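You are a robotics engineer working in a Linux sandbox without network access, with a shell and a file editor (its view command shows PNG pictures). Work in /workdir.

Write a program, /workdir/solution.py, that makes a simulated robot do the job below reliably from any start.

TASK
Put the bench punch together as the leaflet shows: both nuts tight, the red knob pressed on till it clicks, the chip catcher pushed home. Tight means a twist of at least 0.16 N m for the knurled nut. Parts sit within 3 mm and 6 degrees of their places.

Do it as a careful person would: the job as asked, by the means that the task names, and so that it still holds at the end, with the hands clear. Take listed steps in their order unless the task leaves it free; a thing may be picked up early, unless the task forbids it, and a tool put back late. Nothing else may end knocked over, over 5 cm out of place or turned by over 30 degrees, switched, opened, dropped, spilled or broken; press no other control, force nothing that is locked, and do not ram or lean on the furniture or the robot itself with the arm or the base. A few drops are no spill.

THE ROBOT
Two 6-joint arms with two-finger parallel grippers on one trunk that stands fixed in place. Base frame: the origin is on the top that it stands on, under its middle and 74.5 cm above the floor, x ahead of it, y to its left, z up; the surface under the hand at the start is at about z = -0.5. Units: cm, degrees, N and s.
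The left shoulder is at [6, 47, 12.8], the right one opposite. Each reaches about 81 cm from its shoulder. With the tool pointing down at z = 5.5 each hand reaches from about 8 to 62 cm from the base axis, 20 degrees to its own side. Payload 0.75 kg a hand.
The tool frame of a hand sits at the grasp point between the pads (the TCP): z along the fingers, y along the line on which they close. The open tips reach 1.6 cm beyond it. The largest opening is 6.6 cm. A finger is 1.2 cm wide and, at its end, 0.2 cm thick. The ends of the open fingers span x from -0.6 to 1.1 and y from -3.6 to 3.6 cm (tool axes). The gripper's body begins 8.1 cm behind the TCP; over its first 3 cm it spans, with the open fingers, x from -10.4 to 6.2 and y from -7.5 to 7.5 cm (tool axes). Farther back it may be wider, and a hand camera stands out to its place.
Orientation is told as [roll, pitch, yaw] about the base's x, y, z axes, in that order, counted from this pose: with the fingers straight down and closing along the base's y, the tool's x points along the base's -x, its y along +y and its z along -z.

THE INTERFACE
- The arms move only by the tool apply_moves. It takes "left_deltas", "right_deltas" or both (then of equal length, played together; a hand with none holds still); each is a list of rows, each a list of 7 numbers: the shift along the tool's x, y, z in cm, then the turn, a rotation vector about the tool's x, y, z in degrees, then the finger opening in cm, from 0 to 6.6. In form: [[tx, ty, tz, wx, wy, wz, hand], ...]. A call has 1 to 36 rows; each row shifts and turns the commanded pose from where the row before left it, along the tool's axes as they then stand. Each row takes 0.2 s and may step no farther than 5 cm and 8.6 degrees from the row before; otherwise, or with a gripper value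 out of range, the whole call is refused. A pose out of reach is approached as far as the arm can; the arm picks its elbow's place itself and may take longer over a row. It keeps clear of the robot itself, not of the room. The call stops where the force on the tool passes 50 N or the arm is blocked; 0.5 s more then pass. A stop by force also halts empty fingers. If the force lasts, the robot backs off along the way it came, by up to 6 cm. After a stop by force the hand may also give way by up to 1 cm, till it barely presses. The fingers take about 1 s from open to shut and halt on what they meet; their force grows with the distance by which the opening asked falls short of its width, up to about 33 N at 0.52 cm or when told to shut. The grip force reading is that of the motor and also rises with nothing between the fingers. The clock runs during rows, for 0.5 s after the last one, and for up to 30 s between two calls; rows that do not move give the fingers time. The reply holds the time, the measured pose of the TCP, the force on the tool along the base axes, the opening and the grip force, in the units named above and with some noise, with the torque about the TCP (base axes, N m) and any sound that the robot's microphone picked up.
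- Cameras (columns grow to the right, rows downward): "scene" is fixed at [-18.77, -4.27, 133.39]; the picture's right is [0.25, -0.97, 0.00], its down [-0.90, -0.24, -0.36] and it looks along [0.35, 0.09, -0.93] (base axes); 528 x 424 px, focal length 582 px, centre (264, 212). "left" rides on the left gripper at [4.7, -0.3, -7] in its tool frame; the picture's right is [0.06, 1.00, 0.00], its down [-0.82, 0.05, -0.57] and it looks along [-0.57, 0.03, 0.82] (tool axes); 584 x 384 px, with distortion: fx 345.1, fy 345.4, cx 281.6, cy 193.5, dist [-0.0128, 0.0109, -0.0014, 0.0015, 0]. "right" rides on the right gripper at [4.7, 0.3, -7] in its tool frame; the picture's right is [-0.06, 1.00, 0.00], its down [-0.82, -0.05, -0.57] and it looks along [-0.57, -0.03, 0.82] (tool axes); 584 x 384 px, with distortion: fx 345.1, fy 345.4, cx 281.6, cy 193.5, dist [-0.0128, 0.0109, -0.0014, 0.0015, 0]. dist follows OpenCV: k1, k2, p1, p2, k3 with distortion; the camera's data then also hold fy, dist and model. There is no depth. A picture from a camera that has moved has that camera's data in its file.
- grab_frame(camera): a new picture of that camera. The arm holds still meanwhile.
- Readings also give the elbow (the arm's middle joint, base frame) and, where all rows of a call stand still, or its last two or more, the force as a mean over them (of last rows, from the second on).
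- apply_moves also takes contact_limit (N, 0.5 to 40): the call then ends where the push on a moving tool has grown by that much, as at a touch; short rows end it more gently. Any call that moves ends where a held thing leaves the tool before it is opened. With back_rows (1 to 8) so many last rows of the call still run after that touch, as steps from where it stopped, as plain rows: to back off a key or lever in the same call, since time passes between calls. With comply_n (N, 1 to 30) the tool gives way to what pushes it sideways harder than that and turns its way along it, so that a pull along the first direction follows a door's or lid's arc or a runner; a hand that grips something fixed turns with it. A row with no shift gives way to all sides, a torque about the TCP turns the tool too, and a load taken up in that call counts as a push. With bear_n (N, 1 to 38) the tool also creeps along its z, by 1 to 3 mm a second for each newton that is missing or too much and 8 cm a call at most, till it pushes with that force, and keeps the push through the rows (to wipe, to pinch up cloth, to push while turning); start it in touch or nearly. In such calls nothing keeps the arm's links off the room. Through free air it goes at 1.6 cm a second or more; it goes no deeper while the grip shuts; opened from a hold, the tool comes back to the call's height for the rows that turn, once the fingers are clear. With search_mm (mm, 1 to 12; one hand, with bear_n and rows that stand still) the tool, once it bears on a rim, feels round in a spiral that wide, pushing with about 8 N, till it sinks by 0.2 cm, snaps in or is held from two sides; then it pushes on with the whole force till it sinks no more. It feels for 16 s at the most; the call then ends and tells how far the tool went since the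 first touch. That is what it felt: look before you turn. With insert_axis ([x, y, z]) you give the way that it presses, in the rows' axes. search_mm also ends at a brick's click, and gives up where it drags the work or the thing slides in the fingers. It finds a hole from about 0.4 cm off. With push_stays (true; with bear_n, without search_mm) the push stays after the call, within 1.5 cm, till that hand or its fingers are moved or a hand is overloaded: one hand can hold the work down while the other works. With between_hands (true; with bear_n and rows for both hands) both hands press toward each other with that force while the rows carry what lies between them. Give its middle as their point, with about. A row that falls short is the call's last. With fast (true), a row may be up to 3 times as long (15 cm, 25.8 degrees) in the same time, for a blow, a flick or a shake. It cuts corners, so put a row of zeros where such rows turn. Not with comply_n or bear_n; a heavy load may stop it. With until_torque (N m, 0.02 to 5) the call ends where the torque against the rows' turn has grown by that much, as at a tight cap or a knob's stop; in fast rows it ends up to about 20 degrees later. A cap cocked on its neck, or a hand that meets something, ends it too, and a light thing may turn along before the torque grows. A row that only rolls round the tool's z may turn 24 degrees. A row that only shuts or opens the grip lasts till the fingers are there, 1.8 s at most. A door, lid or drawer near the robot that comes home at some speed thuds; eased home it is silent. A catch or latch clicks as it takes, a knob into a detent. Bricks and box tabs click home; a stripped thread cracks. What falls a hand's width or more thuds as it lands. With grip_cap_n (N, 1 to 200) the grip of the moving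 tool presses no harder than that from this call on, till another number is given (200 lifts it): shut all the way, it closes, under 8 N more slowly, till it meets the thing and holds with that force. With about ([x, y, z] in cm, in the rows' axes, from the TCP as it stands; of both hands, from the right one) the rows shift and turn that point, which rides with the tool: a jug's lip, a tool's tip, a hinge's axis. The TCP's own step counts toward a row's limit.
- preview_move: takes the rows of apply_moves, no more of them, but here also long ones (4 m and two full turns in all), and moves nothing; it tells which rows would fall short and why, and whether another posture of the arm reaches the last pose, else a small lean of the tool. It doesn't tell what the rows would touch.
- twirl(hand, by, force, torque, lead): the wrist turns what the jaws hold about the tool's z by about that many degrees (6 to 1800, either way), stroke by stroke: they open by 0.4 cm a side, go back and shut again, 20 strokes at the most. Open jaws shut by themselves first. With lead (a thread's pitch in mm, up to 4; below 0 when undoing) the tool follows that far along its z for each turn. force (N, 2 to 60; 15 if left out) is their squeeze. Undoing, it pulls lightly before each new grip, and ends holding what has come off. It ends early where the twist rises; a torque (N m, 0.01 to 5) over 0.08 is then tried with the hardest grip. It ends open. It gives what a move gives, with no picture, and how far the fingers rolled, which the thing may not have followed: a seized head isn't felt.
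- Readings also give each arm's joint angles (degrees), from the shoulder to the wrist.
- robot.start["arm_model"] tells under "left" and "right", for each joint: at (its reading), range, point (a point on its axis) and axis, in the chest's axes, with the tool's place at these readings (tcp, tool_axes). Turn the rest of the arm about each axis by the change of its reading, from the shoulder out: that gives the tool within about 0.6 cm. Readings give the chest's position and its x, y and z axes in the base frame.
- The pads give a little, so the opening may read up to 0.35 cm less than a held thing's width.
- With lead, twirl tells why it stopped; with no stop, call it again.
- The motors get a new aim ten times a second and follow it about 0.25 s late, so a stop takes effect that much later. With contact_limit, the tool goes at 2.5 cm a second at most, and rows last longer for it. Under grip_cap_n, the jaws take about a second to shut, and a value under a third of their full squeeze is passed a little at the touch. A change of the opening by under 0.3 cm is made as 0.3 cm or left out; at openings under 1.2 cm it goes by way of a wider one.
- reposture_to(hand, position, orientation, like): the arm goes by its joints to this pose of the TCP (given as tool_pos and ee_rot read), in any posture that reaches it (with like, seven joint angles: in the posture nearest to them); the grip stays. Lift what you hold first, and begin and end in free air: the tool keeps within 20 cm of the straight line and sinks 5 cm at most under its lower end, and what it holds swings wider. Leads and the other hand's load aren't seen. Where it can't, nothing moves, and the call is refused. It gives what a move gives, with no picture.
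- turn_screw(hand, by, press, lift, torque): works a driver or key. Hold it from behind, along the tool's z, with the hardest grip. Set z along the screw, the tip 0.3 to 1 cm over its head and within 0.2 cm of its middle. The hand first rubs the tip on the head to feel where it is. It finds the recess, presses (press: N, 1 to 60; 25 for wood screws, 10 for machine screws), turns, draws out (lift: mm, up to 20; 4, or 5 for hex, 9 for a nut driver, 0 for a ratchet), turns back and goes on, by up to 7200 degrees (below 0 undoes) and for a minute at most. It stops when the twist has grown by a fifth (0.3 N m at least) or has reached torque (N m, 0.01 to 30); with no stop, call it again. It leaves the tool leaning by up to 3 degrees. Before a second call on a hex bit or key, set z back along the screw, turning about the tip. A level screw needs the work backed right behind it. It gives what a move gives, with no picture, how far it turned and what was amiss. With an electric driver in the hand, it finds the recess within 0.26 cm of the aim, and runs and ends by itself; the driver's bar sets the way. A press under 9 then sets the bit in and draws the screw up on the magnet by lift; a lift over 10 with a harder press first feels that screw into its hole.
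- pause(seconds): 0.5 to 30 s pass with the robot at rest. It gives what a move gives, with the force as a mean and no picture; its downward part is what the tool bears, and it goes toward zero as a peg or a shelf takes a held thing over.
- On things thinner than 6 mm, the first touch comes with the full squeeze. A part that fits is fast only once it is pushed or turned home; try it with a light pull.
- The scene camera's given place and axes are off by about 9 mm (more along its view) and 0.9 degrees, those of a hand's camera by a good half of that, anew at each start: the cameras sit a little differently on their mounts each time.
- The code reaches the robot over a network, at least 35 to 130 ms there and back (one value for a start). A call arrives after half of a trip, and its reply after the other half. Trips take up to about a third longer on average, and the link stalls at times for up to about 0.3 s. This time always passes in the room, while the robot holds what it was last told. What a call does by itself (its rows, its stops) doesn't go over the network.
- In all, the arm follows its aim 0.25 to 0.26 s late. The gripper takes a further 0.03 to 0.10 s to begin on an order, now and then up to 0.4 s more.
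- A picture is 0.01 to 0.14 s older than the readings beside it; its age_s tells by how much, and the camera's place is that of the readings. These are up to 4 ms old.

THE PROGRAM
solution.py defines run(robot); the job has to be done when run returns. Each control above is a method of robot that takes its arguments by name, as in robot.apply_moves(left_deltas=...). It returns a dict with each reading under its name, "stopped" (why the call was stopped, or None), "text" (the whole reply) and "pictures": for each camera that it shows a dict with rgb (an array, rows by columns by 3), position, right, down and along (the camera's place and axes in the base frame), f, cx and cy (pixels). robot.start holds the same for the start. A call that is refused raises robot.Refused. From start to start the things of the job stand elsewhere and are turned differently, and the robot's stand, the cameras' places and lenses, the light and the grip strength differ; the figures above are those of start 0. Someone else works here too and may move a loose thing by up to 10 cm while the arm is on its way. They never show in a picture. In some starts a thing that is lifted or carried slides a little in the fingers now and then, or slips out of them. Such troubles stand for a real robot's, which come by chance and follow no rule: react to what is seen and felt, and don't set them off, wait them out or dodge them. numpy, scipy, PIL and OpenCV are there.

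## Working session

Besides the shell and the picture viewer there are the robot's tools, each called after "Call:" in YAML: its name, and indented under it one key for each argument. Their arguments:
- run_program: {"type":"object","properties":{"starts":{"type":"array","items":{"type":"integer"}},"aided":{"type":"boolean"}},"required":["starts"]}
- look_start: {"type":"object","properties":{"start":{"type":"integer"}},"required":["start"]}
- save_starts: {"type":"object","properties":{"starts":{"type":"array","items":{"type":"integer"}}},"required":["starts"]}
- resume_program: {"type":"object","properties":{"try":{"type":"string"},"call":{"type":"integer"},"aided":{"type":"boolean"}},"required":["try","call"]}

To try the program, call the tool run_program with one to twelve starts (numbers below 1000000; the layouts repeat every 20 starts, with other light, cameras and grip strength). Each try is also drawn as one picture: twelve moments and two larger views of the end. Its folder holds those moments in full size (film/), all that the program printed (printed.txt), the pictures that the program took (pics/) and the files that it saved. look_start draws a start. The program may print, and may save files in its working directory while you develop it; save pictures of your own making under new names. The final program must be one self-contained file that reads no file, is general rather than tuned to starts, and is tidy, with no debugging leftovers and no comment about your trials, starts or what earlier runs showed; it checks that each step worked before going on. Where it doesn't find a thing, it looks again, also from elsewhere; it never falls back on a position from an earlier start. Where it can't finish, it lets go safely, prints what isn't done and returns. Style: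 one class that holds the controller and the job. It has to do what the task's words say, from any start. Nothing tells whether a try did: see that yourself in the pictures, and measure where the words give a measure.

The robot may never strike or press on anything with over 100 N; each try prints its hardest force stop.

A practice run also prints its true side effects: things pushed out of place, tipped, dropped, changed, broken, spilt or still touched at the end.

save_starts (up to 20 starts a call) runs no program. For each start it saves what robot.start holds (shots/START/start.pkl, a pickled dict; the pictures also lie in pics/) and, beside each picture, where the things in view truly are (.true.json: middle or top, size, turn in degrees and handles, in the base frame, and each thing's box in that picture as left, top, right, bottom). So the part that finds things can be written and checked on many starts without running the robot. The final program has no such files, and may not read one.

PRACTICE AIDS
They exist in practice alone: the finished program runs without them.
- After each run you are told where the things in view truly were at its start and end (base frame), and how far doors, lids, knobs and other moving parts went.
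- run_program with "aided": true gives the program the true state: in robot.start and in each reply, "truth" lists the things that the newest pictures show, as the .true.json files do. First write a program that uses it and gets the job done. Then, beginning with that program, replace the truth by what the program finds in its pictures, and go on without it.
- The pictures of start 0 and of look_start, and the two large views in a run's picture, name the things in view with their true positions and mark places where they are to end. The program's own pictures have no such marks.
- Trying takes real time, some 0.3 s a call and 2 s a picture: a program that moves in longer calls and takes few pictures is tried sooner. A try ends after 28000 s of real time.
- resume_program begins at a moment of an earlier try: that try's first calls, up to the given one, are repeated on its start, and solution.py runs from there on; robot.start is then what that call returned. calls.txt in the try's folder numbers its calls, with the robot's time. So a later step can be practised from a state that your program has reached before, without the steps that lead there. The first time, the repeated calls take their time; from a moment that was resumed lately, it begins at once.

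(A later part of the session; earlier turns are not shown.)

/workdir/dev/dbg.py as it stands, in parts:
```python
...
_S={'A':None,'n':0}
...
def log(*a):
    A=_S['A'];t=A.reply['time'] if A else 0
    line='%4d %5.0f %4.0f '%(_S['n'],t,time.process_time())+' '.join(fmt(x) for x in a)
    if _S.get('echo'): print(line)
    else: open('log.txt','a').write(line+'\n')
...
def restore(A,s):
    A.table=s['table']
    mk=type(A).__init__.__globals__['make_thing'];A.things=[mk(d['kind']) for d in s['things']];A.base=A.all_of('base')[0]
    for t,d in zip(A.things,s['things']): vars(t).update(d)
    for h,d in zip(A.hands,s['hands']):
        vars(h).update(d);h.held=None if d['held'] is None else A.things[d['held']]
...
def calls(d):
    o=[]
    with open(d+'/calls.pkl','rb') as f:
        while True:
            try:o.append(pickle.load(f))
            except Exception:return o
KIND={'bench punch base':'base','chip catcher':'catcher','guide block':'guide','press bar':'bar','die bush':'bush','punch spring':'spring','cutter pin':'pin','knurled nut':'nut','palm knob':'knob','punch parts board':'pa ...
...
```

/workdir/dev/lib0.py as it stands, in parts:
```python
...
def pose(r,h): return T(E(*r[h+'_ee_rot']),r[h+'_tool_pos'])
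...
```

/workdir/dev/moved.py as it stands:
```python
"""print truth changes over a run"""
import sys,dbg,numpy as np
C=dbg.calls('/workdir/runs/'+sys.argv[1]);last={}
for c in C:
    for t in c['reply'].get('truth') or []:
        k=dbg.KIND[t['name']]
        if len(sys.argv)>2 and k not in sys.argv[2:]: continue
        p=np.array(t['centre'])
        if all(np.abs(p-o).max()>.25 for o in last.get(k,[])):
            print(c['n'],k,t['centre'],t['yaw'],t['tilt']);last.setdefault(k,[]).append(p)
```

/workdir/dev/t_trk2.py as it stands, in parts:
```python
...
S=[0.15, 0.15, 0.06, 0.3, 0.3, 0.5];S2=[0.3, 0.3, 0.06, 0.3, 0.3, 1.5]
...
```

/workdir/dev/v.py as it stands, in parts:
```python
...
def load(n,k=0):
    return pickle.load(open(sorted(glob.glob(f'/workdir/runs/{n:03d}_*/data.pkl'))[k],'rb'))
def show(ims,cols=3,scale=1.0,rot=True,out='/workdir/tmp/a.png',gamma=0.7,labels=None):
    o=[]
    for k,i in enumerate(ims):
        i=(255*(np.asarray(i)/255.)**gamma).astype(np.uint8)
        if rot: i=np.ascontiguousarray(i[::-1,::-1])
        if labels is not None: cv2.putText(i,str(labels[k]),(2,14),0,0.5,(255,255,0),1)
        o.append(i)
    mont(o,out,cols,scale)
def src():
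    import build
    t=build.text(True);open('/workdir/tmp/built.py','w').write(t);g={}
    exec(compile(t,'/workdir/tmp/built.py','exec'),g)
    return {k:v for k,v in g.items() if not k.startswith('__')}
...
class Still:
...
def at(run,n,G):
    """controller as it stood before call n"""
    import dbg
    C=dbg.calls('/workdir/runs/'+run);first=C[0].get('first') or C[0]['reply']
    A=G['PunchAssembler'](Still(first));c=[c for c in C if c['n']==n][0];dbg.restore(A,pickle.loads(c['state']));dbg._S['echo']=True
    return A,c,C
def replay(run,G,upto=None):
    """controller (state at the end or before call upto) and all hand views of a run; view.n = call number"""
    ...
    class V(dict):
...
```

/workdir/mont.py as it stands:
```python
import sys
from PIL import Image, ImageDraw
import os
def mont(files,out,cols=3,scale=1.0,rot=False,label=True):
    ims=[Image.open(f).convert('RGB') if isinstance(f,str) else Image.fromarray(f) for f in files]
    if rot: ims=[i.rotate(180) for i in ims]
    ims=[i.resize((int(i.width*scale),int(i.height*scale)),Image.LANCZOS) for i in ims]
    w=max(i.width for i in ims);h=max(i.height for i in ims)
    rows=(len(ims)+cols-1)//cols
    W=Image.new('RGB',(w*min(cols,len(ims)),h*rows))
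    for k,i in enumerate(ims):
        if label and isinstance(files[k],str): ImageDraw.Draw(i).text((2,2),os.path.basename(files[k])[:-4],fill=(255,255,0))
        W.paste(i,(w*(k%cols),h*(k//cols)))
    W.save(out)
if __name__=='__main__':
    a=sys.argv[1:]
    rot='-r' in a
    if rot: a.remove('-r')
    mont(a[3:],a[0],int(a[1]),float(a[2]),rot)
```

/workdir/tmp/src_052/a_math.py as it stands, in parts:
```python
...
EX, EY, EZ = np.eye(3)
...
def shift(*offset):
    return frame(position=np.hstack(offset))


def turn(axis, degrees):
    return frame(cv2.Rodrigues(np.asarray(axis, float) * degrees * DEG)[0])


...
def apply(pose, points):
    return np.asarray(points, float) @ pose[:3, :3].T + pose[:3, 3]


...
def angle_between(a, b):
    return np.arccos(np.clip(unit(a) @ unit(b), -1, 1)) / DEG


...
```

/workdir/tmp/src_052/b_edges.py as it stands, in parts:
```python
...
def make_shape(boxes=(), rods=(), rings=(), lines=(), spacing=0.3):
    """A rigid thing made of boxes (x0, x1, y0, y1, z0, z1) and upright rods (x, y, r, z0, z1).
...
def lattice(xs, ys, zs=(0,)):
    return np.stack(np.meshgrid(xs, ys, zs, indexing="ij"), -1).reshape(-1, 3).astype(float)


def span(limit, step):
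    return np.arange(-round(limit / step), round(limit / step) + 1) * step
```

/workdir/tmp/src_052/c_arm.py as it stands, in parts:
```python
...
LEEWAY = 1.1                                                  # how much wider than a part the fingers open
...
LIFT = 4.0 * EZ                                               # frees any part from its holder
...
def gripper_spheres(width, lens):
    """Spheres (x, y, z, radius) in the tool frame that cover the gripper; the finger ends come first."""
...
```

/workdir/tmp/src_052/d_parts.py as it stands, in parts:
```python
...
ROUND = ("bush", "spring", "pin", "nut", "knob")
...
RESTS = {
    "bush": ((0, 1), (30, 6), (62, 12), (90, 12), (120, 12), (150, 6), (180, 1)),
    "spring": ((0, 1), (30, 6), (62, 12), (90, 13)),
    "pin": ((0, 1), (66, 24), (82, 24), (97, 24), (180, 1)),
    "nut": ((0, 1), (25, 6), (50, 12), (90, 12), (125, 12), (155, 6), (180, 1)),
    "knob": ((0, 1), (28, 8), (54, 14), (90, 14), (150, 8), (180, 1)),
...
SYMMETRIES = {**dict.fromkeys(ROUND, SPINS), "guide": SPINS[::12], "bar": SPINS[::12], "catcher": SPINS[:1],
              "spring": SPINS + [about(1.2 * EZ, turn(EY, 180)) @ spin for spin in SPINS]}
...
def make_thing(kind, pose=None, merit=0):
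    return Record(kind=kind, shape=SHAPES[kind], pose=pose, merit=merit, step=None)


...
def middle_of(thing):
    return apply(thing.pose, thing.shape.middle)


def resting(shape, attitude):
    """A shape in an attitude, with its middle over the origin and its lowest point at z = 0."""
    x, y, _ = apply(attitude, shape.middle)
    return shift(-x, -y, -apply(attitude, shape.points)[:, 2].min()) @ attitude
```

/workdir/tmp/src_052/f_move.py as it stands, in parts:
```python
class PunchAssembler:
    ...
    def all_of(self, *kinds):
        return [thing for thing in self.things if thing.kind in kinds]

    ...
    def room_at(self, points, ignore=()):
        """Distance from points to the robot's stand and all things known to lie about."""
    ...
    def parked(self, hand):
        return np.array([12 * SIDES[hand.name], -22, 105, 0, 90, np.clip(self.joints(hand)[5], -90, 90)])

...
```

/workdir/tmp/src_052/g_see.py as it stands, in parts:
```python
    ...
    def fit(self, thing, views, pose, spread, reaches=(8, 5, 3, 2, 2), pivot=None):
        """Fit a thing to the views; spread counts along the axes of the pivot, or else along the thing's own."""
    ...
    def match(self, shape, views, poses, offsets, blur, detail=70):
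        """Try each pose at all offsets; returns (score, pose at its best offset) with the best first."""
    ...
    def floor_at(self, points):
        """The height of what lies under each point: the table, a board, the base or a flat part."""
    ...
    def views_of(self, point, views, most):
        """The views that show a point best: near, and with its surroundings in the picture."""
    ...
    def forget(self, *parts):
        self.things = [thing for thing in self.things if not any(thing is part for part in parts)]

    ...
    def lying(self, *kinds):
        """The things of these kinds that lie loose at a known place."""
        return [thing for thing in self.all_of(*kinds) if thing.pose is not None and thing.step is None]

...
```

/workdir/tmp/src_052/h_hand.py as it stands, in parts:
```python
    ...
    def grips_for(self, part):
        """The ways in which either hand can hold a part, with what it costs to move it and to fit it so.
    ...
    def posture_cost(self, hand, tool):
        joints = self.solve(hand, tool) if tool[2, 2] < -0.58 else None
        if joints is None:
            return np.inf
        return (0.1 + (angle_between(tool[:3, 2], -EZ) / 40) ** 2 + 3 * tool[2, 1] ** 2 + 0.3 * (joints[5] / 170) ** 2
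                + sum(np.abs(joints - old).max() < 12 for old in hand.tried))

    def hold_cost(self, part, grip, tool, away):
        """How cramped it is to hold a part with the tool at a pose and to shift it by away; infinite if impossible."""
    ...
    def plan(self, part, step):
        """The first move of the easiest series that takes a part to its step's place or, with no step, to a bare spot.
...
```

```bash
cd /workdir/dev && cat > t_see.py <<'E'
"""t_see.py run cols scale n... : the last picture at or before each call"""
from v import *
G=src();A,V,C=replay(sys.argv[1],G);ns=[max(k for k in V.idx if k<=int(n)) for n in sys.argv[4:]]
show([V[n].rgb for n in ns],int(sys.argv[2]),float(sys.argv[3]),labels=ns,gamma=0.65)
E
python3 t_see.py 052_start131 4 0.6 204 206 293 417 423 434 436 438 440 623 727 744 && cp ../tmp/a.png ../tmp/b.png; python3 t_see.py 052_start138 3 0.8 331 333 393;  sed -n '/^ 413 /,/^ 450 /p' ../runs/052_start131/log.txt | grep -v preview | cut -c1-220;  sed -n '/^ 723 /,/^ 732 /p;/^ 939 /,/^ 946 /p;/^1114 /,$p' ../runs/052_start131/log.txt | grep -v preview | cut -c1-220; python3 moved.py 052_start131 spring pin nut "parts board" | awk '$1>200'
```

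```text
 413   536   89 plan spring 6.86 r22:1.8 r9:1.6 r40:3.0 r49:1.8 [11.01 -7.98]
 415   566   89   before grip 0.44 54.25 [-0.01 -0.02 -0.00 -0.00 0.01 -0.00]
 420   575   89     sneak 3 [-0.02 -0.24 -0.31] [-0.02 0.13 0.74 0.15 0.98 0.33]
 421   576   89   gripped spring 0.00 1.64
 423   580   89 TROUBLE 4 the fingers missed the spring
 425   584   90   base 0.86 783.37 True [-0.17 0.02 -0.01 -0.10 0.00 0.04]
 429   591   91   base 0.74 902.14 True [0.12 -0.02 0.03 0.18 -0.43 -0.04]
 429   591   91   trace 20:0.1 20:0.1 21:0.1 21:0.1 21:0.1
 429   591   91 confirm spring 0.86 20.40 0.05 [-0.04 -0.04 0.04 -0.41 1.32 -0.00] TRUE [-4.10 -0.01 7.20]t0 y-77 base [-0.37 0.13 -0.01]
 440   619   94 inspect spring 4 pin 0.49 5.51 tilt 81.93 [13.76 -33.02 -0.67] [3.30 -1.01 -0.53]
 442   619   94   >> apply_moves None right hand out of reach, approached as far as the arm can: row 2 (row 2: the arm would meet the robot's body; short by 0.2 cm and 3.0 degrees)
 442   621   94 TROUBLE 4 the right arm was stopped on its way
 444   625   96   base 0.85 844.33 True [0.03 -0.02 -0.02 -0.08 -0.15 -0.00]
 448   633   97   base 0.70 868.22 True [-0.04 0.00 0.04 -0.07 -0.13 -0.03]
 448   633   97   trace -13:0.2 -12:0.4 -12:0.3 -12:0.3 -11:0.4
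 448   633   97 confirm spring 0.11 -10.60 0.44 [0.27 0.37 -0.26 4.17 -1.99 -0.11] TRUE [-4.10 -0.01 7.20]t0 y-77 base [-0.39 0.11 -0.01]
 450   638   98   base 0.73 1232.63 True [0.01 0.00 0.04 -0.08 -0.20 0.00]
 723   767  119 plan spring 7.91 r36:3.0 r0:1.4 r40:3.0 r49:1.8 [21.00 -13.57]
 725   795  119   before grip 0.36 44.76 [-0.10 -0.04 0.00 0.00 0.01 -0.00]
 729   802  119     sneak 3 [0.00 0.04 0.04] [0.02 -0.18 0.00 -0.00 0.01 0.08]
 730   803  119   gripped spring 2.39 1.64
 732   806  119 TROUBLE 4 the fingers missed the spring
 939   963  142 plan spring 10.27 r37:5.3 r0:1.5 r40:3.0 r49:1.8 [9.20 -15.88]
 941   993  142   before grip 0.42 51.89 [-0.08 -0.06 -0.00 0.00 0.00 -0.00]
 945   998  142   >> apply_moves stopped in row 5 (right hand): the force on the tool passed its limit at 51 N (the readings are from after the stop); the commanded pose is now the measured one stops so far: 1, the harde
 946  1000  142   >> apply_moves None stops so far: 1, the hardest at 51 N
1114  1188  172 plan spring 13.42 r37:8.5 r0:1.4 r40:3.0 r49:1.8 [15.12 -7.80]
1115  1188  172   >> apply_moves None stops so far: 1, the hardest at 51 N
1116  1214  172   before grip 0.41 50.39 [-0.09 -0.04 0.00 0.00 -0.00 0.00]
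1117  1214  172   >> apply_moves None stops so far: 1, the hardest at 51 N
1118  1216  172   >> apply_moves None stops so far: 1, the hardest at 51 N
1119  1217  172   >> apply_moves None stops so far: 1, the hardest at 51 N
1120  1219  172   >> apply_moves None stops so far: 1, the hardest at 51 N
1120  1221  172     sneak 3 [0.00 -0.04 0.08] [0.00 -0.07 -0.03 -0.03 -0.27 -0.05]
1121  1221  172   >> apply_moves None stops so far: 1, the hardest at 51 N
1121  1223  172   gripped spring 2.53 1.64
1122  1223  172   >> apply_moves None stops so far: 1, the hardest at 51 N
1123  1224  172   >> apply_moves None stops so far: 1, the hardest at 51 N
1123  1227  172 TROUBLE 4 the fingers missed the spring
1124  1227  172   >> apply_moves None stops so far: 1, the hardest at 51 N
276 nut [10.9, -27.3, 4.3] -109.0 35
278 nut [14.0, -13.8, 1.8] -53.0 1
280 nut [14.6, -13.8, 0.2] -54.0 2
281 nut [14.8, -13.9, -0.2] -54.0 2
420 spring [10.2, -35.9, -0.2] -88.0 90
606 nut [14.8, -14.0, 3.8] -53.0 0
608 nut [14.7, -13.9, 2.0] -53.0 0
729 spring [10.5, -35.9, -0.2] -89.0 90
731 pin [36.3, -26.6, 0.5] 103.0 81
731 pin [35.6, -21.6, 0.5] 121.0 81
762 nut [14.7, -13.7, 4.1] -53.0 1
945 spring [10.8, -36.0, -0.1] -93.0 90
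979 nut [32.6, -51.7, 25.1] -178.0 8
980 nut [9.6, 8.0, 12.2] -107.0 1
981 nut [8.6, 8.1, 1.6] -106.0 1
983 nut [8.5, 8.0, 0.2] -106.0 0
984 nut [8.7, 8.1, -0.3] -106.0 0
1119 spring [11.1, -36.0, -0.2] -94.0 90
1122 nut [28.7, -22.5, 0.5] -20.0 0
1122 parts board [25.9, -27.8, 0.8] -88.0 0
```

View /workdir/tmp/b.png

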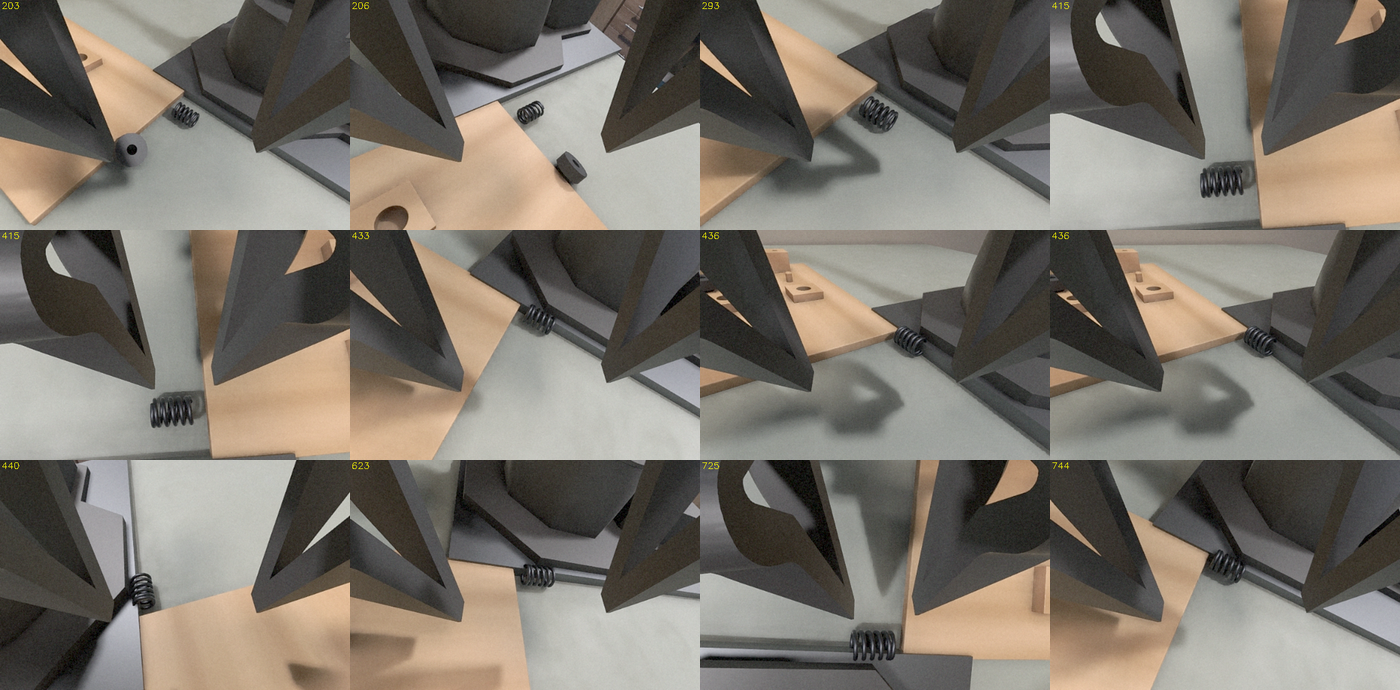

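View /workdir/tmp/a.png

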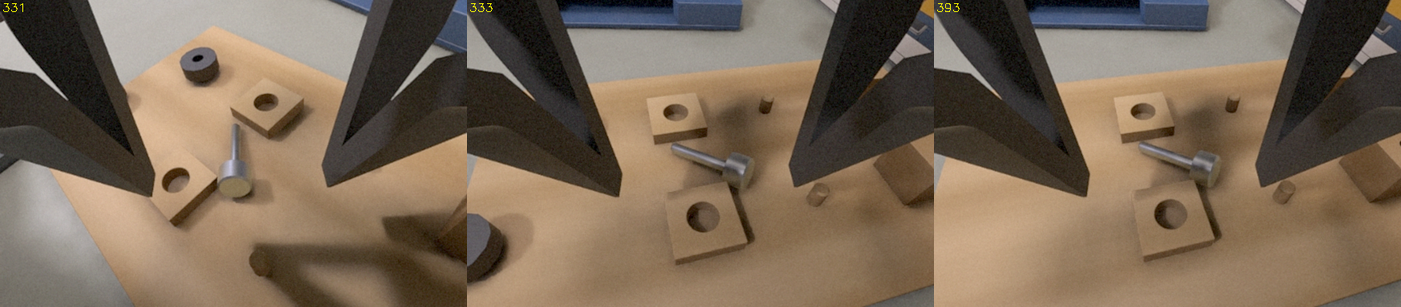

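```bash
cd /workdir/dev && sed -n '/^ 371 .*DONE/,/^ 435 /p' ../runs/052_start129/log.txt | grep -v "preview\|sneak" | cut -c1-170; python3 moved.py 052_start129 spring pin | awk '$1>371 && $1<440'; python3 - <<'E'
import dbg
C=dbg.calls('/workdir/runs/052_start129');print([c['n'] for c in C if c['name']=='grab_frame' and 371<c['n']<440])
E
```

```text
 371   676   93 DONE 4 spring
 381   690   95 spot 6.98 [38.75 -15.00] ('pin', 19, 0.63)
 389   702   98 inspect pin 4 pin 0.49 7.57 tilt 88.11 [35.55 -11.80 -0.09] [-0.48 0.05 1.21]
 390   708  100 plan pin 4.14 r38:3.7 r50:1.7 [34.55 -5.71]
 392   716  100   before grip 0.54 81.04 [0.06 -0.20 -0.00 0.02 -0.01 0.01]
 397   724  100   gripped pin 1.58 1.69
 399   726  100   in hand pin 0.70 36.61 False [0.14 -0.02 0.42 0.14 19.30 0.09]
 402   739  100   in hand pin 0.89 48.83 True [-0.01 -0.01 0.00 0.37 -0.26 0.09]
 402   739  101   base 0.66 171.03 True [0.08 0.06 -0.08 0.16 -0.06 -0.01]
 407   749  101   down 2.70 [0.18 -0.34 3.27]
 411   756  101   hover 0 [0.10 -0.04 0.05]
 412   759  101   down 0.70 [0.06 -0.15 0.90]
 413   759  101   in hand pin 0.89 49.67 True [-0.01 -0.00 0.03 0.13 0.06 0.03]
 413   759  101   base 0.62 132.57 True [0.01 0.01 -0.00 0.19 -0.11 -0.26]
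 413   759  101   seen [0.07 -0.16 -0.71] TRUE [-4.40 -0.00 8.30]t13 y-24 base [0.20 0.43 0.06]
 414   761  101   slide -0.35 [0.02 -0.33 0.79]
 415   761  101   in hand pin 0.89 49.76 True [-0.01 -0.00 0.02 0.05 0.06 0.01]
 415   761  101   base 0.59 120.91 True [0.01 -0.00 -0.01 0.13 0.05 -0.01]
 415   761  101   bound? [0.00 -0.33 0.76] TRUE [-4.46 -0.13 8.30]t13 y-24 base [0.21 0.43 0.06]
 416   768  101   slide -0.35 [0.16 -0.40 0.76]
 417   768  101   in hand pin 0.86 48.31 True [-0.00 -0.00 0.01 0.11 -0.18 0.03]
 417   768  102   base 0.63 137.57 True [0.01 -0.04 -0.05 0.12 -0.08 0.02]
 417   768  102   bound? [0.15 -0.35 0.80] TRUE [-4.33 -0.19 8.30]t13 y-24 base [0.21 0.38 0.06]
 418   776  102   slide -0.35 [-0.11 -0.41 0.80]
 419   776  102   in hand pin 0.86 47.95 True [-0.00 -0.00 0.01 0.07 0.17 0.02]
 419   776  102   base 0.66 139.12 True [-0.02 0.03 -0.06 0.09 0.13 0.04]
 419   776  102   bound? [-0.10 -0.44 0.78] TRUE [-4.61 -0.30 8.30]t13 y-25 base [0.20 0.41 0.06]
 420   783  102   slide -0.35 [0.12 -0.43 0.77]
 421   783  102   in hand pin 0.88 49.20 True [-0.01 -0.00 0.01 0.06 -0.10 0.01]
 421   783  103   base 0.56 122.03 True [0.03 0.01 -0.02 0.22 0.15 -0.08]
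 421   783  103   bound? [0.09 -0.42 0.72] TRUE [-4.42 -0.23 8.30]t13 y-25 base [0.23 0.41 0.06]
 422   790  103   slide -0.35 [0.12 -0.37 0.69]
 423   790  103   in hand pin 0.83 45.71 True [-0.00 -0.00 0.02 0.12 -0.01 0.03]
 423   790  103   base 0.59 128.54 True [-0.01 -0.01 -0.02 0.19 -0.09 0.01]
 423   790  103   bound? [0.16 -0.35 0.69] TRUE [-4.33 -0.19 8.30]t14 y-25 base [0.22 0.40 0.06]
 424   796  103   slide -0.35 [0.01 -0.34 0.71]
 425   796  103   in hand pin 0.86 47.27 True [-0.00 -0.00 0.01 0.13 0.06 0.03]
 425   796  103   base 0.65 133.97 True [0.00 0.02 -0.03 0.17 0.11 0.05]
 425   796  103   bound? [0.00 -0.35 0.70] TRUE [-4.46 -0.13 8.30]t13 y-25 base [0.23 0.42 0.06]
 426   803  103   slide -0.35 [0.23 -0.34 0.67]
 427   803  103   in hand pin 0.80 44.87 True [-0.00 -0.00 0.01 0.04 -0.43 0.01]
 427   803  104   base 0.62 134.53 True [0.01 -0.01 -0.02 0.09 -0.18 0.08]
 427   803  104   bound? [0.22 -0.32 0.67] TRUE [-4.24 -0.15 8.30]t14 y-25 base [0.23 0.41 0.06]
 428   810  104   slide -0.35 [-0.10 -0.32 0.68]
 429   810  104   in hand pin 0.85 46.80 True [-0.00 -0.00 0.00 0.08 0.44 0.02]
 429   810  104   base 0.76 154.59 True [0.01 0.06 0.05 -0.07 0.10 0.22]
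 429   810  104   bound? [-0.10 -0.37 0.59] TRUE [-4.55 -0.14 8.30]t14 y-25 base [0.26 0.45 0.06]
 435   822  105   base 0.59 752.57 True [0.00 -0.06 0.04 0.02 -0.22 -0.15]
398 pin [37.6, -13.0, 3.6] -175.0 81
400 pin [37.1, -7.0, 15.8] 2.0 23
401 pin [36.4, -5.5, 11.7] -24.0 13
403 pin [36.4, -5.8, 11.3] -24.0 14
404 pin [36.4, -5.6, 11.0] -24.0 13
405 pin [36.0, -5.5, 10.6] -24.0 13
406 pin [36.1, -5.3, 10.3] -24.0 12
407 pin [36.1, -5.1, 9.8] -24.0 12
408 spring [36.2, -5.6, 6.5] -65.0 153
408 pin [36.5, -5.8, 9.4] -24.0 13
409 pin [36.2, -5.4, 8.7] -24.0 13
410 pin [36.0, -5.4, 8.1] -23.0 13
412 pin [36.1, -5.3, 7.4] -24.0 13
416 spring [36.2, -5.2, 6.7] -59.0 180
418 spring [36.5, -5.2, 6.7] -58.0 178
418 pin [36.4, -5.1, 7.4] -25.0 13
430 spring [34.3, -4.7, 6.1] -126.0 80
430 pin [34.3, -4.5, 6.0] 60.0 92
[373, 375, 377, 379, 381, 383, 385, 387, 389, 392, 399, 402, 413, 415, 417, 419, 421, 423, 425, 427, 429, 433, 435, 438]
```

```bash
cd /workdir/dev && python3 t_see.py 052_start129 4 0.6 383 385 387 389 392 399 402 413 433 435 874 948
```

```text
(no output)
```

View /workdir/tmp/a.png

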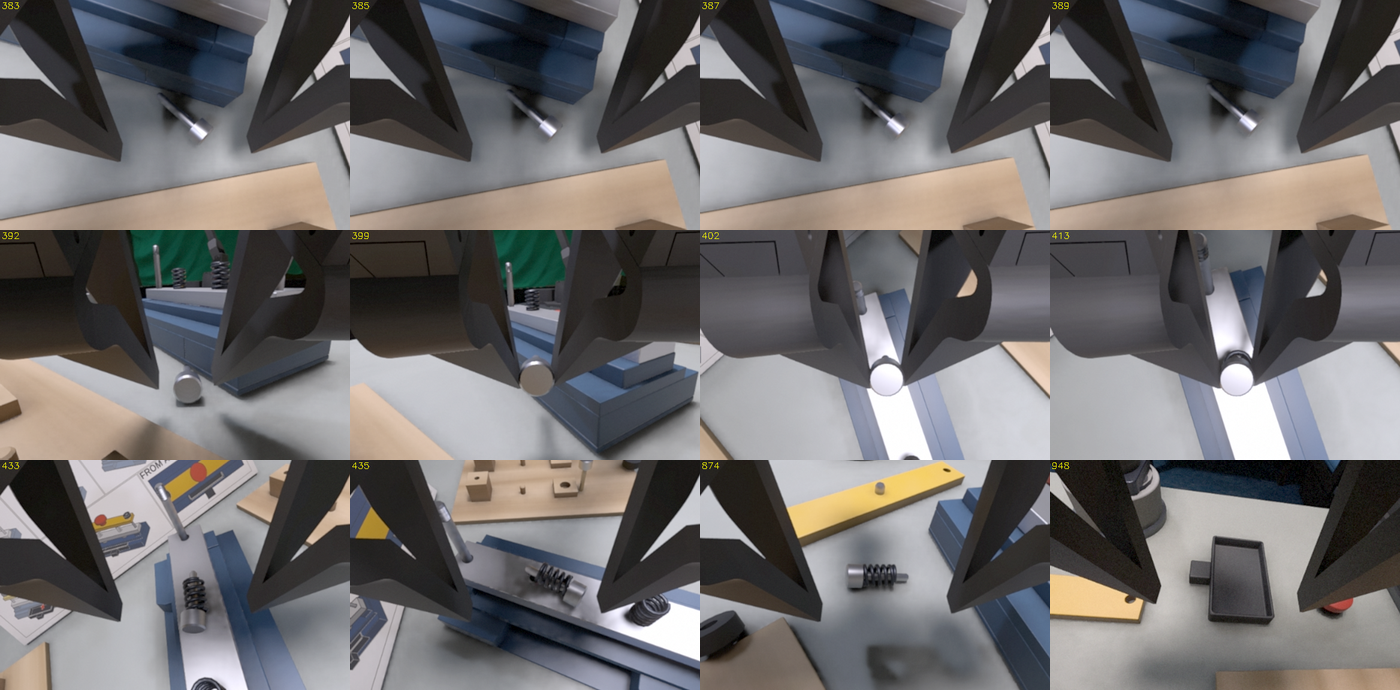

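```bash
cd /workdir/dev && cat > t_st.py <<'E'
import glob,re,numpy as np
num=lambda s:np.array(re.findall(r'-?\d+\.?\d*',s),float)
for f in sorted(glob.glob('/workdir/runs/0[345][0-9]_*/log.txt')):
    if int(f.split('/')[3][:3])<37: continue
    kind=None;b=[];ev=[];plan=''
    for l in open(f):
        t=l[16:]
        if t.startswith('plan'): kind=t.split()[1];b=[];ev=[];plan=' '.join(w.split(':')[0] for w in t.split()[3:-2])
        if t.startswith('  in hand'):
            x=num(t[t.index('['):])
            if abs(x[4])>5 or np.linalg.norm(x[:3])>.25: ev.append('SLID(%.1f,%.0f)'%(np.linalg.norm(x[:3]),x[4]))
        if t.startswith('  seen') and kind=='pin': ev.append('t'+'/'.join(re.findall(r'\]t(\d+)',t)))
        if t.startswith('  bound?'): b.append(num(t[t.index('['):t.index(']')])[2::3].max())
        if (t.startswith('DONE') or t.startswith('TROUBLE')) and kind:
            if kind=='pin' and (b or len(ev)>2 or 'SLID' in str(ev) or not plan.endswith(('r0','r1','r2','l0','l1'))) or kind in('bush','spring','knob') and len(b)>1: print(f.split('/')[3],kind,plan,' '.join(ev)[:60],'bound',len(b),b[-1:] and b[-1],t.strip()[:30])
            kind=None
E
python3 t_st.py
```

```text
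037_start48 pin l30 l49 SLID(0.2,9) bound 0 [] TROUBLE 6 there is no room for
037_start48 pin l40 l40 t0/0 bound 0 [] DONE 6 pin
039_start55 pin r9 r9 t0 bound 0 [] DONE 5 pin
039_start55 pin r9 r10 t0/1 bound 0 [] DONE 6 pin
039_start58 pin r33 r49 t0/4 SLID(1.0,7) t0/16 SLID(0.5,3) bound 6 0.34 TROUBLE 6 the pin does not sit
039_start59 pin r9 r9 t0 bound 0 [] DONE 5 pin
039_start59 pin r9 r9 t0/0 bound 0 [] DONE 6 pin
040_start62 pin r9 r9 t1 bound 0 [] DONE 5 pin
040_start69 pin l30 l50 t0/0 bound 0 [] DONE 6 pin
040_start71 pin r9 r9 t1 bound 0 [] DONE 5 pin
040_start78 pin r41 r40 t0/0 bound 0 [] DONE 6 pin
045_start68 pin l39 l40 t0/0 bound 0 [] DONE 6 pin
045_start82 bush r10 r9  bound 3 0.4 DONE 0 bush
045_start82 pin r9 r9 t0 bound 0 [] DONE 5 pin
045_start89 pin l33 l49 t0/2 bound 0 [] DONE 6 pin
045_start95 pin r9 r10 t1 t1 bound 0 [] DONE 5 pin
045_start95 pin r10 r10 t0/1 bound 0 [] DONE 6 pin
050_start108 pin r0 r0 SLID(0.0,6) t5 t1 bound 0 [] DONE 5 pin
050_start108 pin l30 l49 t0/0 bound 0 [] DONE 6 pin
052_start120 pin r20 r19 t1 bound 0 [] DONE 5 pin
052_start120 pin r9 r9 t1/0 bound 0 [] DONE 6 pin
052_start122 pin r10 r9 t1 t1 bound 0 [] DONE 5 pin
052_start127 pin r9 r9 t1 bound 0 [] DONE 5 pin
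052_start129 pin r38 r50 SLID(0.4,19) t13 bound 8 0.59 TROUBLE 5 the pin does not sit
052_start138 bush r39 r50  bound 3 0.4 DONE 1 bush
```

```bash
cd /workdir/dev && cat > t_cramp.py <<'E'
from v import *
import dbg,time
G=src();globals().update(G)
A,c,C=at('052_start138',334,G);A.park=lambda *h:None;A.fouls_stand=lambda *a:False;dbg._S['echo']=False
for h in A.hands: h.read=A.parked(h)-h.offsets
stuck=A.lying('pin')[0];A.forget(*A.lying(*ROUND))
def graspable(p):
    ops=[(A.posture_cost(g.hand,t),g,t) for g in GR[p.kind] for t in p.pose@SYMMETRIES[p.kind]@inv(g.pose) if t[2,2]<-0.58]
    for cst,g,t in sorted(ops,key=lambda o:o[0]):
        if cst<np.inf:
            sp=gripper_spheres(g.width+LEEWAY,inv(g.hand.mount)[:3,3]);q=apply(t,sp[:,:3])
            if (np.minimum(A.room_at(q),q[:,2]-A.table)-sp[:,3]).min()>0 and A.hold_cost(p,g,t,LIFT)<np.inf: return True
    return False
GR={k:[g for g in A.grips_for(make_thing(k,stuck.pose)) if g.hand.name=='right'] for k in ROUND}
print('stuck pin',graspable(stuck))
rng=np.random.default_rng(0);board=A.all_of('parts board')[0]
for kind,tilt in (('pin',81),('spring',90),('bush',64),('bush',90),('bush',0),('nut',0),('nut',180),('nut',90),('spring',0),('knob',0)):
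    n=bad=0;o=[]
    while n<30:
        p=make_thing(kind);xy=np.array([rng.uniform(14,46),rng.uniform(-42,-8),0])
        p.pose=shift(xy[0],xy[1],A.floor_at(xy[None])[0])@resting(p.shape,turn(EZ,rng.uniform(0,360))@turn(EY,tilt))
        if A.floor_at(xy[None])[0]>A.table+0.85: continue
        q=apply(p.pose,p.shape.points);r=A.room_at(q+0.05*EZ)
        side=min(A.room_at(q+[dx,dy,0.05]).min() for dx,dy in((.25,0),(-.25,0),(0,.25),(0,-.25)))
        if r.min()<0 or side>0: continue
        n+=1
        if not graspable(p): bad+=1;o.append(np.round(xy[:2]).astype(int).tolist())
    print(kind,tilt,bad,'/',n,o,flush=True)
E
time python3 t_cramp.py
```

```text
stuck pin False
pin 81 2 / 30 [[36, -16], [42, -10]]
spring 90 1 / 30 [[41, -31]]
bush 64 4 / 30 [[42, -31], [31, -12], [43, -31], [31, -11]]
bush 90 2 / 30 [[32, -12], [17, -10]]
bush 0 0 / 30 []
nut 0 2 / 30 [[24, -9], [32, -12]]
nut 180 0 / 30 []
nut 90 2 / 30 [[44, -33], [42, -29]]
spring 0 0 / 30 []
knob 0 0 / 30 []
real	0m42.755s
user	0m42.815s
sys	0m0.108s
```

```bash
cd /workdir/dev && cat > mk_insp.py <<'E'
"""dataset of round inspections in aided runs: (run, n, count, kind, truth)"""
import glob,re,pickle,numpy as np,dbg
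num=lambda s:np.array(re.findall(r'-?\d+\.?\d*',s),float);D=[]
for f in sorted(glob.glob('/workdir/runs/0[345][0-9]_*/log.txt')):
    run=f.split('/')[3]
    if int(run[:3])<37: continue
    C=None
    for l in open(f):
        w=l[16:].split()
        if w and w[0]=='inspect' and w[1] in('spring',) and len(w)>7:
            C=C or dbg.calls('/workdir/runs/'+run)
            if C[0].get('first'): continue
            n=int(l.split()[0]);p=num(l[l.index('['):])[:3];T=[c['reply'].get('truth') for c in C if c['n']<=n and c['reply'].get('truth')]
            if not T: continue
            t=min([t for L in T[-4:] for t in L],key=lambda t:np.linalg.norm(t['centre']-p))
            if np.linalg.norm(t['centre']-p)<3 and t['name']=='punch spring': D.append(dict(run=run,n=n,count=int(w[2]),kind=w[3],tilt=float(w[7]),truth=t))
pickle.dump(D,open('/workdir/tmp/insp.pkl','wb'));print(len(D),D[-1])
f=lambda t:min(t,180-t)
print('lying',sum(f(d['truth']['tilt'])>20 for d in D))
for d in D:
    if d['kind']!='spring' or abs(f(d['tilt'])-f(d['truth']['tilt']))>8: print(d['run'],d['n'],d['kind'],d['tilt'],d['truth']['tilt'])
E
python3 mk_insp.py
```

```text
104 {'run': '052_start138', 'n': 262, 'count': 2, 'kind': 'spring', 'tilt': 1.29, 'truth': {'name': 'punch spring', 'centre': [23.6, -36.9, 1.1], 'size': [1.7, 1.7, 2.4], 'yaw': -43.0, 'tilt': 0, 'foot_top_z': [-0.1, 2.3]}}
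lying 28
040_start61 448 spring 29.87 18
052_start131 293 spring 57.71 90
052_start131 483 spring 61.66 90
052_start131 623 spring 56.22 90
052_start131 744 spring 56.84 90
052_start131 779 spring 55.65 90
052_start131 814 spring 55.62 90
052_start131 958 spring 57.01 90
052_start131 998 spring 57.25 90
052_start131 1028 spring 55.55 90
```

```bash
cd /workdir/dev && cat > t_grain.py <<'E'
from v import *
import dbg,time
G=src();globals().update(G)
D=pickle.load(open('/workdir/tmp/insp.pkl','rb'));f=lambda t:min(t,180-t)
coil=make_shape(rods=[(0,0,0.82,0.08,2.32)],rings=[(0,0,0.82,z) for z in np.arange(0.5,2.0,0.1)],spacing=0.25)
sel=[d for d in D if d['run']=='052_start131'][1:8]+[d for d in D if f(d['truth']['tilt'])>20][:6]+D[-3:]
for d in sel:
    A,V,C=replay(d['run'],G,d['n']);views=[V[n] for n in sorted(V.idx) if n<=d['n'] and n>=sorted(k for k in V.idx if k<=d['n'])[-d['count']]]
    part=min(A.lying(*ROUND),key=lambda p:norm(middle_of(p)-d['truth']['centre']));spot=middle_of(part);part.pose=None
    floors=np.unique(np.round(A.floor_at(spot+lattice(span(1.6,0.8),span(1.6,0.8))),1))[:3]
    p,steps=make_thing('spring'),span(1.6,0.2);offsets=lattice(spot[0]+steps,spot[1]+steps,floors)
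    poses=[resting(p.shape,turn(EZ,360*i/count)@turn(EY,tilt)) for tilt,count in RESTS['spring'] for i in range(count)]
    print(d['run'],d['n'],d['truth']['tilt'])
    for shape,det in ((p.shape,48),(coil,96)):
        o=[]
        for s,pose in A.match(shape,views,poses,offsets,3,det)[:5]:
            r=A.fit(p,views,pose,[0.5]*3+[10,10,0.01],(6,4,3,2,2));g=A.match(coil,views,[r.pose],np.zeros((1,3)),3,200)[0][0]
            o.append('%.2f t%.0f m%.0f g%.2f'%(s,f(angle_between(r.pose[:3,2],EZ)),r.merit,g))
        print('   ',' | '.join(o))
E
python3 t_grain.py
```

```text
052_start131 206 90
    0.46 t63 m11 g0.40 | 0.42 t86 m20 g0.44 | 0.40 t57 m8 g-0.13 | 0.39 t80 m11 g0.46 | 0.34 t30 m10 g0.25
    0.46 t86 m20 g0.44 | 0.44 t89 m13 g0.46 | 0.43 t64 m10 g0.43 | 0.40 t63 m12 g0.39 | 0.37 t83 m14 g0.43
052_start131 293 90
    0.48 t58 m16 g-0.20 | 0.38 t60 m11 g0.24 | 0.38 t89 m14 g0.34 | 0.36 t28 m14 g0.24 | 0.35 t29 m4 g-0.02
    0.46 t58 m4 g0.44 | 0.43 t32 m8 g0.38 | 0.38 t60 m4 g0.35 | 0.37 t86 m4 g0.27 | 0.36 t59 m9 g0.39
052_start131 483 90
    0.27 t29 m5 g0.45 | 0.26 t66 m-2 g0.14 | 0.25 t62 m12 g0.15 | 0.24 t87 m7 g0.31 | 0.23 t64 m1 g0.00
    0.42 t29 m5 g0.45 | 0.39 t61 m1 g0.36 | 0.35 t59 m4 g0.36 | 0.32 t89 m-5 g0.31 | 0.31 t87 m7 g0.31
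052_start131 623 90
    0.33 t56 m13 g-0.28 | 0.32 t90 m4 g0.36 | 0.32 t63 m5 g0.20 | 0.29 t87 m9 g0.36 | 0.29 t29 m6 g0.33
    0.41 t59 m5 g0.41 | 0.38 t87 m9 g0.36 | 0.37 t86 m5 g0.37 | 0.36 t29 m6 g0.35 | 0.36 t62 m7 g0.32
052_start131 744 90
    0.40 t57 m17 g-0.30 | 0.29 t62 m4 g0.23 | 0.27 t64 m6 g0.30 | 0.27 t67 m4 g-0.11 | 0.27 t87 m10 g0.34
    0.37 t86 m7 g0.35 | 0.35 t33 m7 g0.38 | 0.33 t90 m7 g0.35 | 0.31 t57 m6 g0.31 | 0.31 t31 m2 g0.32
052_start131 779 90
    0.34 t56 m15 g-0.27 | 0.34 t30 m8 g0.44 | 0.30 t66 m8 g0.25 | 0.29 t85 m12 g0.35 | 0.27 t87 m12 g0.14
    0.44 t29 m5 g0.45 | 0.36 t89 m8 g0.35 | 0.34 t84 m6 g0.35 | 0.33 t85 m6 g0.34 | 0.32 t64 m0 g0.35
052_start131 814 90
    0.38 t56 m18 g-0.24 | 0.32 t28 m8 g0.40 | 0.30 t68 m9 g0.16 | 0.29 t87 m12 g0.34 | 0.28 t84 m7 g-0.00
    0.42 t33 m7 g0.41 | 0.35 t90 m8 g0.35 | 0.34 t53 m-5 g0.40 | 0.33 t86 m8 g0.33 | 0.33 t55 m3 g0.37
037_start46 210 90
    0.45 t89 m12 g0.36 | 0.38 t84 m10 g0.37 | 0.36 t62 m-0 g-0.08 | 0.36 t87 m3 g0.09 | 0.35 t63 m5 g0.30
    0.38 t32 m6 g0.36 | 0.37 t88 m4 g0.36 | 0.37 t57 m4 g0.40 | 0.35 t69 m3 g0.37 | 0.34 t83 m13 g0.33
037_start48 247 90
    0.45 t90 m12 g0.45 | 0.42 t89 m8 g0.38 | 0.38 t64 m5 g0.38 | 0.31 t88 m5 g-0.06 | 0.30 t34 m3 g0.23
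    0.45 t87 m11 g0.44 | 0.42 t59 m6 g0.42 | 0.40 t89 m10 g0.45 | 0.39 t87 m4 g0.39 | 0.37 t64 m2 g0.32
037_start50 218 90
    0.53 t89 m19 g0.43 | 0.35 t89 m19 g0.43 | 0.30 t28 m7 g0.36 | 0.30 t63 m3 g0.30 | 0.30 t55 m4 g0.27
    0.43 t89 m19 g0.43 | 0.41 t61 m5 g0.41 | 0.40 t60 m0 g0.43 | 0.38 t88 m1 g0.39 | 0.38 t28 m7 g0.36
039_start58 494 90
    0.42 t89 m17 g0.29 | 0.28 t89 m7 g0.24 | 0.26 t79 m-0 g0.09 | 0.24 t62 m5 g0.15 | 0.23 t32 m-7 g0.17
    0.37 t88 m9 g0.37 | 0.33 t84 m-4 g0.36 | 0.29 t85 m-7 g0.35 | 0.26 t66 m2 g0.26 | 0.23 t88 m-2 g0.26
040_start61 251 90
    0.42 t89 m13 g0.47 | 0.40 t88 m7 g0.44 | 0.31 t64 m4 g0.40 | 0.30 t89 m2 g0.34 | 0.28 t27 m-0 g0.13
    0.46 t89 m4 g0.45 | 0.42 t83 m7 g0.46 | 0.37 t88 m4 g0.35 | 0.36 t61 m3 g0.41 | 0.34 t89 m0 g0.33
040_start61 388 90
    0.48 t87 m16 g0.43 | 0.47 t86 m16 g0.42 | 0.38 t56 m8 g0.36 | 0.36 t33 m5 g0.39 | 0.35 t55 m9 g0.46
    0.42 t55 m9 g0.46 | 0.41 t86 m16 g0.42 | 0.40 t87 m16 g0.43 | 0.39 t33 m5 g0.40 | 0.36 t33 m3 g0.35
052_start131 1028 90
    0.36 t56 m16 g-0.29 | 0.35 t32 m10 g0.42 | 0.31 t86 m5 g0.31 | 0.29 t88 m13 g0.35 | 0.27 t69 m11 g0.22
    0.43 t34 m11 g0.41 | 0.36 t89 m11 g0.34 | 0.35 t50 m-2 g0.39 | 0.34 t84 m9 g0.32 | 0.33 t62 m2 g0.35
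052_start138 233 0
    0.65 t1 m15 g0.65 | 0.41 t27 m6 g0.40 | 0.37 t34 m3 g0.37 | 0.36 t29 m4 g0.38 | 0.35 t28 m2 g0.39
    0.63 t1 m15 g0.65 | 0.51 t35 m4 g0.45 | 0.46 t27 m4 g0.47 | 0.44 t30 m5 g0.45 | 0.43 t28 m6 g0.43
052_start138 262 0
    0.67 t1 m17 g0.63 | 0.43 t26 m4 g0.47 | 0.37 t26 m4 g0.38 | 0.37 t26 m7 g0.40 | 0.35 t64 m2 g0.34
    0.62 t1 m17 g0.63 | 0.48 t33 m5 g0.44 | 0.46 t28 m5 g0.47 | 0.45 t33 m2 g0.41 | 0.42 t32 m1 g0.44
```

```bash
cd /workdir/dev && cat > t_grain2.py <<'E'
from v import *
import dbg,time
G=src();globals().update(G)
coil=make_shape(rods=[(0,0,0.82,0.08,2.32)],rings=[(0,0,0.82,z) for z in np.arange(0.5,2.0,0.1)],spacing=0.25)
for d in sorted(glob.glob('/workdir/runs/052_*')+glob.glob('/workdir/runs/045_*')):
    run=d.split('/')[-1];n=int([l for l in open(d+'/log.txt') if ' bench ' in l][0].split()[0])
    A,V,C=replay(run,G,n+1);g=[k for k in sorted(V.idx) if k<=n];views=[V[k] for k in g[-9:]];o=[]
    for p in A.lying(*ROUND):
        vs=A.views_of(middle_of(p),views,4)
        if p.kind=='spring' and vs:
            o.append('t%.0f m%.0f g%.2f/%.2f'%(angle_between(p.pose[:3,2],EZ),p.merit,*[A.match(coil,vs,[p.pose],np.zeros((1,3)),b,200)[0][0] for b in (2,3)]))
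    print(run,o)
E
python3 t_grain2.py; python3 t_see.py 052_start129 4 0.5 524 528 718 879; grep " spot " ../runs/052_start129/log.txt | awk '$1>450 && $1<720' | cut -c1-80 | awk '{gsub(/[\[\],()]/," ");if ($9>8) print}'; grep leaflet ../runs/052_start129/log.txt
```

```text
045_start68 ['t1 m34 g0.50/0.59', 't1 m37 g0.54/0.63']
045_start70 ['t87 m33 g0.26/0.29', 't2 m34 g0.52/0.58']
045_start81 ['t0 m38 g0.52/0.59', 't90 m28 g0.35/0.37']
045_start82 ['t1 m42 g0.64/0.71', 't1 m37 g0.53/0.58']
045_start84 ['t2 m37 g0.47/0.53', 't2 m29 g0.53/0.60']
045_start85 ['t3 m35 g0.48/0.53', 't2 m40 g0.53/0.60', 't71 m10 g0.06/0.06']
045_start89 ['t88 m19 g0.26/0.28', 't2 m27 g0.43/0.51']
045_start92 ['t2 m40 g0.56/0.63', 't2 m37 g0.48/0.56']
045_start95 ['t2 m26 g0.41/0.48', 't2 m26 g0.47/0.52']
045_start97 ['t0 m32 g0.44/0.50', 't0 m34 g0.47/0.51']
052_start120 ['t1 m32 g0.46/0.55', 't1 m17 g0.26/0.27', 't92 m11 g0.02/0.04', 't90 m12 g-0.19/-0.29']
052_start121 ['t91 m31 g0.31/0.34', 't1 m38 g0.46/0.49']
052_start122 ['t2 m40 g0.58/0.65', 't21 m10 g0.37/0.41', 't1 m32 g0.51/0.58']
052_start123 ['t2 m30 g0.56/0.61', 't1 m40 g0.54/0.60']
052_start124 ['t2 m38 g0.46/0.53', 't2 m30 g0.48/0.53']
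052_start125 ['t2 m33 g0.45/0.51', 't2 m39 g0.50/0.58']
052_start126 ['t2 m35 g0.56/0.60', 't0 m32 g0.62/0.69', 't94 m14 g0.05/0.02']
052_start127 ['t1 m33 g0.49/0.58', 't1 m43 g0.53/0.60']
052_start129 ['t92 m26 g0.20/0.23', 't1 m29 g0.45/0.56']
052_start130 ['t88 m26 g0.22/0.26', 't1 m17 g0.45/0.47']
052_start131 ['t93 m30 g0.42/0.46', 't1 m42 g0.59/0.65']
052_start138 ['t2 m39 g0.45/0.50', 't2 m34 g0.42/0.46']
 515   957  120 spot 1.87  62.00 18.25   'knob'  10  0.49 
 524   976  127 spot 1.46  32.50 -3.50   'pin'  24  0.73 
 643  1171  151 spot 1.42  37.25 15.00   'knob'  13  0.61 
 713  1296  167 spot 2.22  60.75 19.00   'spring'  11  0.54 
  13    30    6 leaflet 1.00 131.44 [48.74 -4.52 -0.50]
  45    85   11 leaflet 0.98 118.15 [49.49 -3.82 -0.42]
```

View /workdir/tmp/a.png

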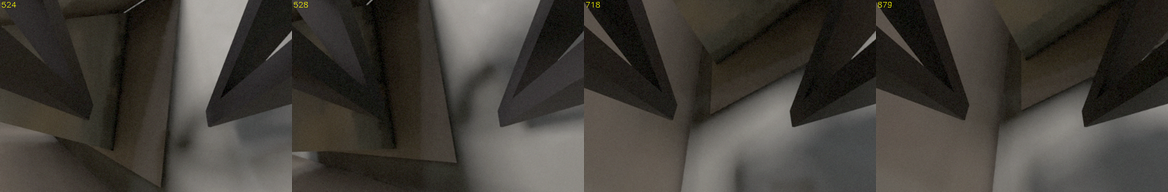

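```bash
cd /workdir/dev && cat > t_grain3.py <<'E'
from v import *
import dbg,time,re
G=src();globals().update(G)
num=lambda s:np.array(re.findall(r'-?\d+\.?\d*',s),float)
coil=make_shape(rods=[(0,0,0.82,0.08,2.32)],rings=[(0,0,0.82,z) for z in np.arange(0.5,2.0,0.1)],spacing=0.25)
R={};S={}
def score(A,p,vs): return A.match(coil if p.kind=='spring' else p.shape,vs,[p.pose],np.zeros((1,3)),2,200)[0][0]
for d in sorted(glob.glob('/workdir/runs/052_*')+glob.glob('/workdir/runs/045_*')):
    run=d.split('/')[-1];A,V,C=replay(run,G);byn={c['n']:c for c in C};ks=sorted(V.idx)
    for l in open(d+'/log.txt'):
        w=l[16:].split();
        if w and w[0]=='bench':
            n=int(l.split()[0]);dbg.restore(A,pickle.loads(byn[n+1]['state']));g=[k for k in ks if k<=n];views=[V[k] for k in g[6:15]+g[21:]]
            T=[t for c in C if c['n']<=n for t in c['reply'].get('truth') or []]
            for p in A.lying(*ROUND):
                real=any(dbg.KIND[t['name']]==p.kind and norm(t['centre']-middle_of(p))<1.6 for t in T)
                S.setdefault((p.kind,real),[]).append(score(A,p,A.views_of(middle_of(p),views,4)))
        if w and w[0]=='inspect' and len(w)>7 and w[3] in ROUND and float(w[5])>=5 and int(l.split()[0])<1000:
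            n=int(l.split()[0]);dbg.restore(A,pickle.loads(byn[n+1]['state']));pos=num(l[l.index('['):])[:3]
            p=min(A.lying(*ROUND),key=lambda p:norm(p.pose[:3,3]-pos))
            if norm(p.pose[:3,3]-pos)>0.1: continue
            T=[t for c in C if n-8<c['n']<=n for t in c['reply'].get('truth') or []]
            real=any(dbg.KIND[t['name']]==p.kind and norm(t['centre']-middle_of(p))<1.6 for t in T)
            R.setdefault((p.kind,real),[]).append(score(A,p,[V[k] for k in [k for k in ks if k<=n][-int(w[2]):]]))
        V.clear()
for name,X in (('close',R),('survey',S)):
    for k in sorted(X): x=np.sort(X[k]);print(name,k,len(x),np.round(x[:7] if k[1] else x[::-1][:9],2),round(float(np.median(x)),2))
E
time python3 t_grain3.py
```

```text
close ('bush', True) 54 [0.33 0.36 0.39 0.4  0.4  0.4  0.4 ] 0.55
close ('knob', True) 19 [0.43 0.44 0.44 0.46 0.46 0.46 0.47] 0.47
close ('nut', False) 2 [0.4  0.29] 0.34
close ('nut', True) 77 [0.33 0.42 0.45 0.47 0.48 0.48 0.48] 0.57
close ('pin', False) 1 [0.1] 0.1
close ('pin', True) 55 [0.21 0.24 0.28 0.31 0.34 0.35 0.38] 0.53
close ('spring', False) 9 [0.13 0.08 0.08 0.08 0.07 0.07 0.07 0.04 0.02] 0.07
close ('spring', True) 53 [-0.18 -0.17 -0.17 -0.16 -0.15 -0.13 -0.12] 0.51
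survey ('bush', True) 43 [0.25 0.26 0.3  0.31 0.33 0.37 0.38] 0.53
survey ('knob', False) 1 [0.34] 0.34
survey ('knob', True) 22 [0.41 0.44 0.47 0.47 0.48 0.48 0.49] 0.52
survey ('nut', False) 1 [0.29] 0.29
survey ('nut', True) 42 [0.36 0.42 0.43 0.43 0.44 0.45 0.45] 0.59
survey ('pin', False) 1 [0.36] 0.36
survey ('pin', True) 44 [0.32 0.33 0.4  0.42 0.43 0.46 0.46] 0.56
survey ('spring', False) 6 [ 0.37  0.06  0.05  0.02 -0.01 -0.21] 0.03
survey ('spring', True) 44 [0.2  0.22 0.26 0.26 0.28 0.31 0.35] 0.47
real	0m38.018s
user	0m36.224s
sys	0m0.404s
```

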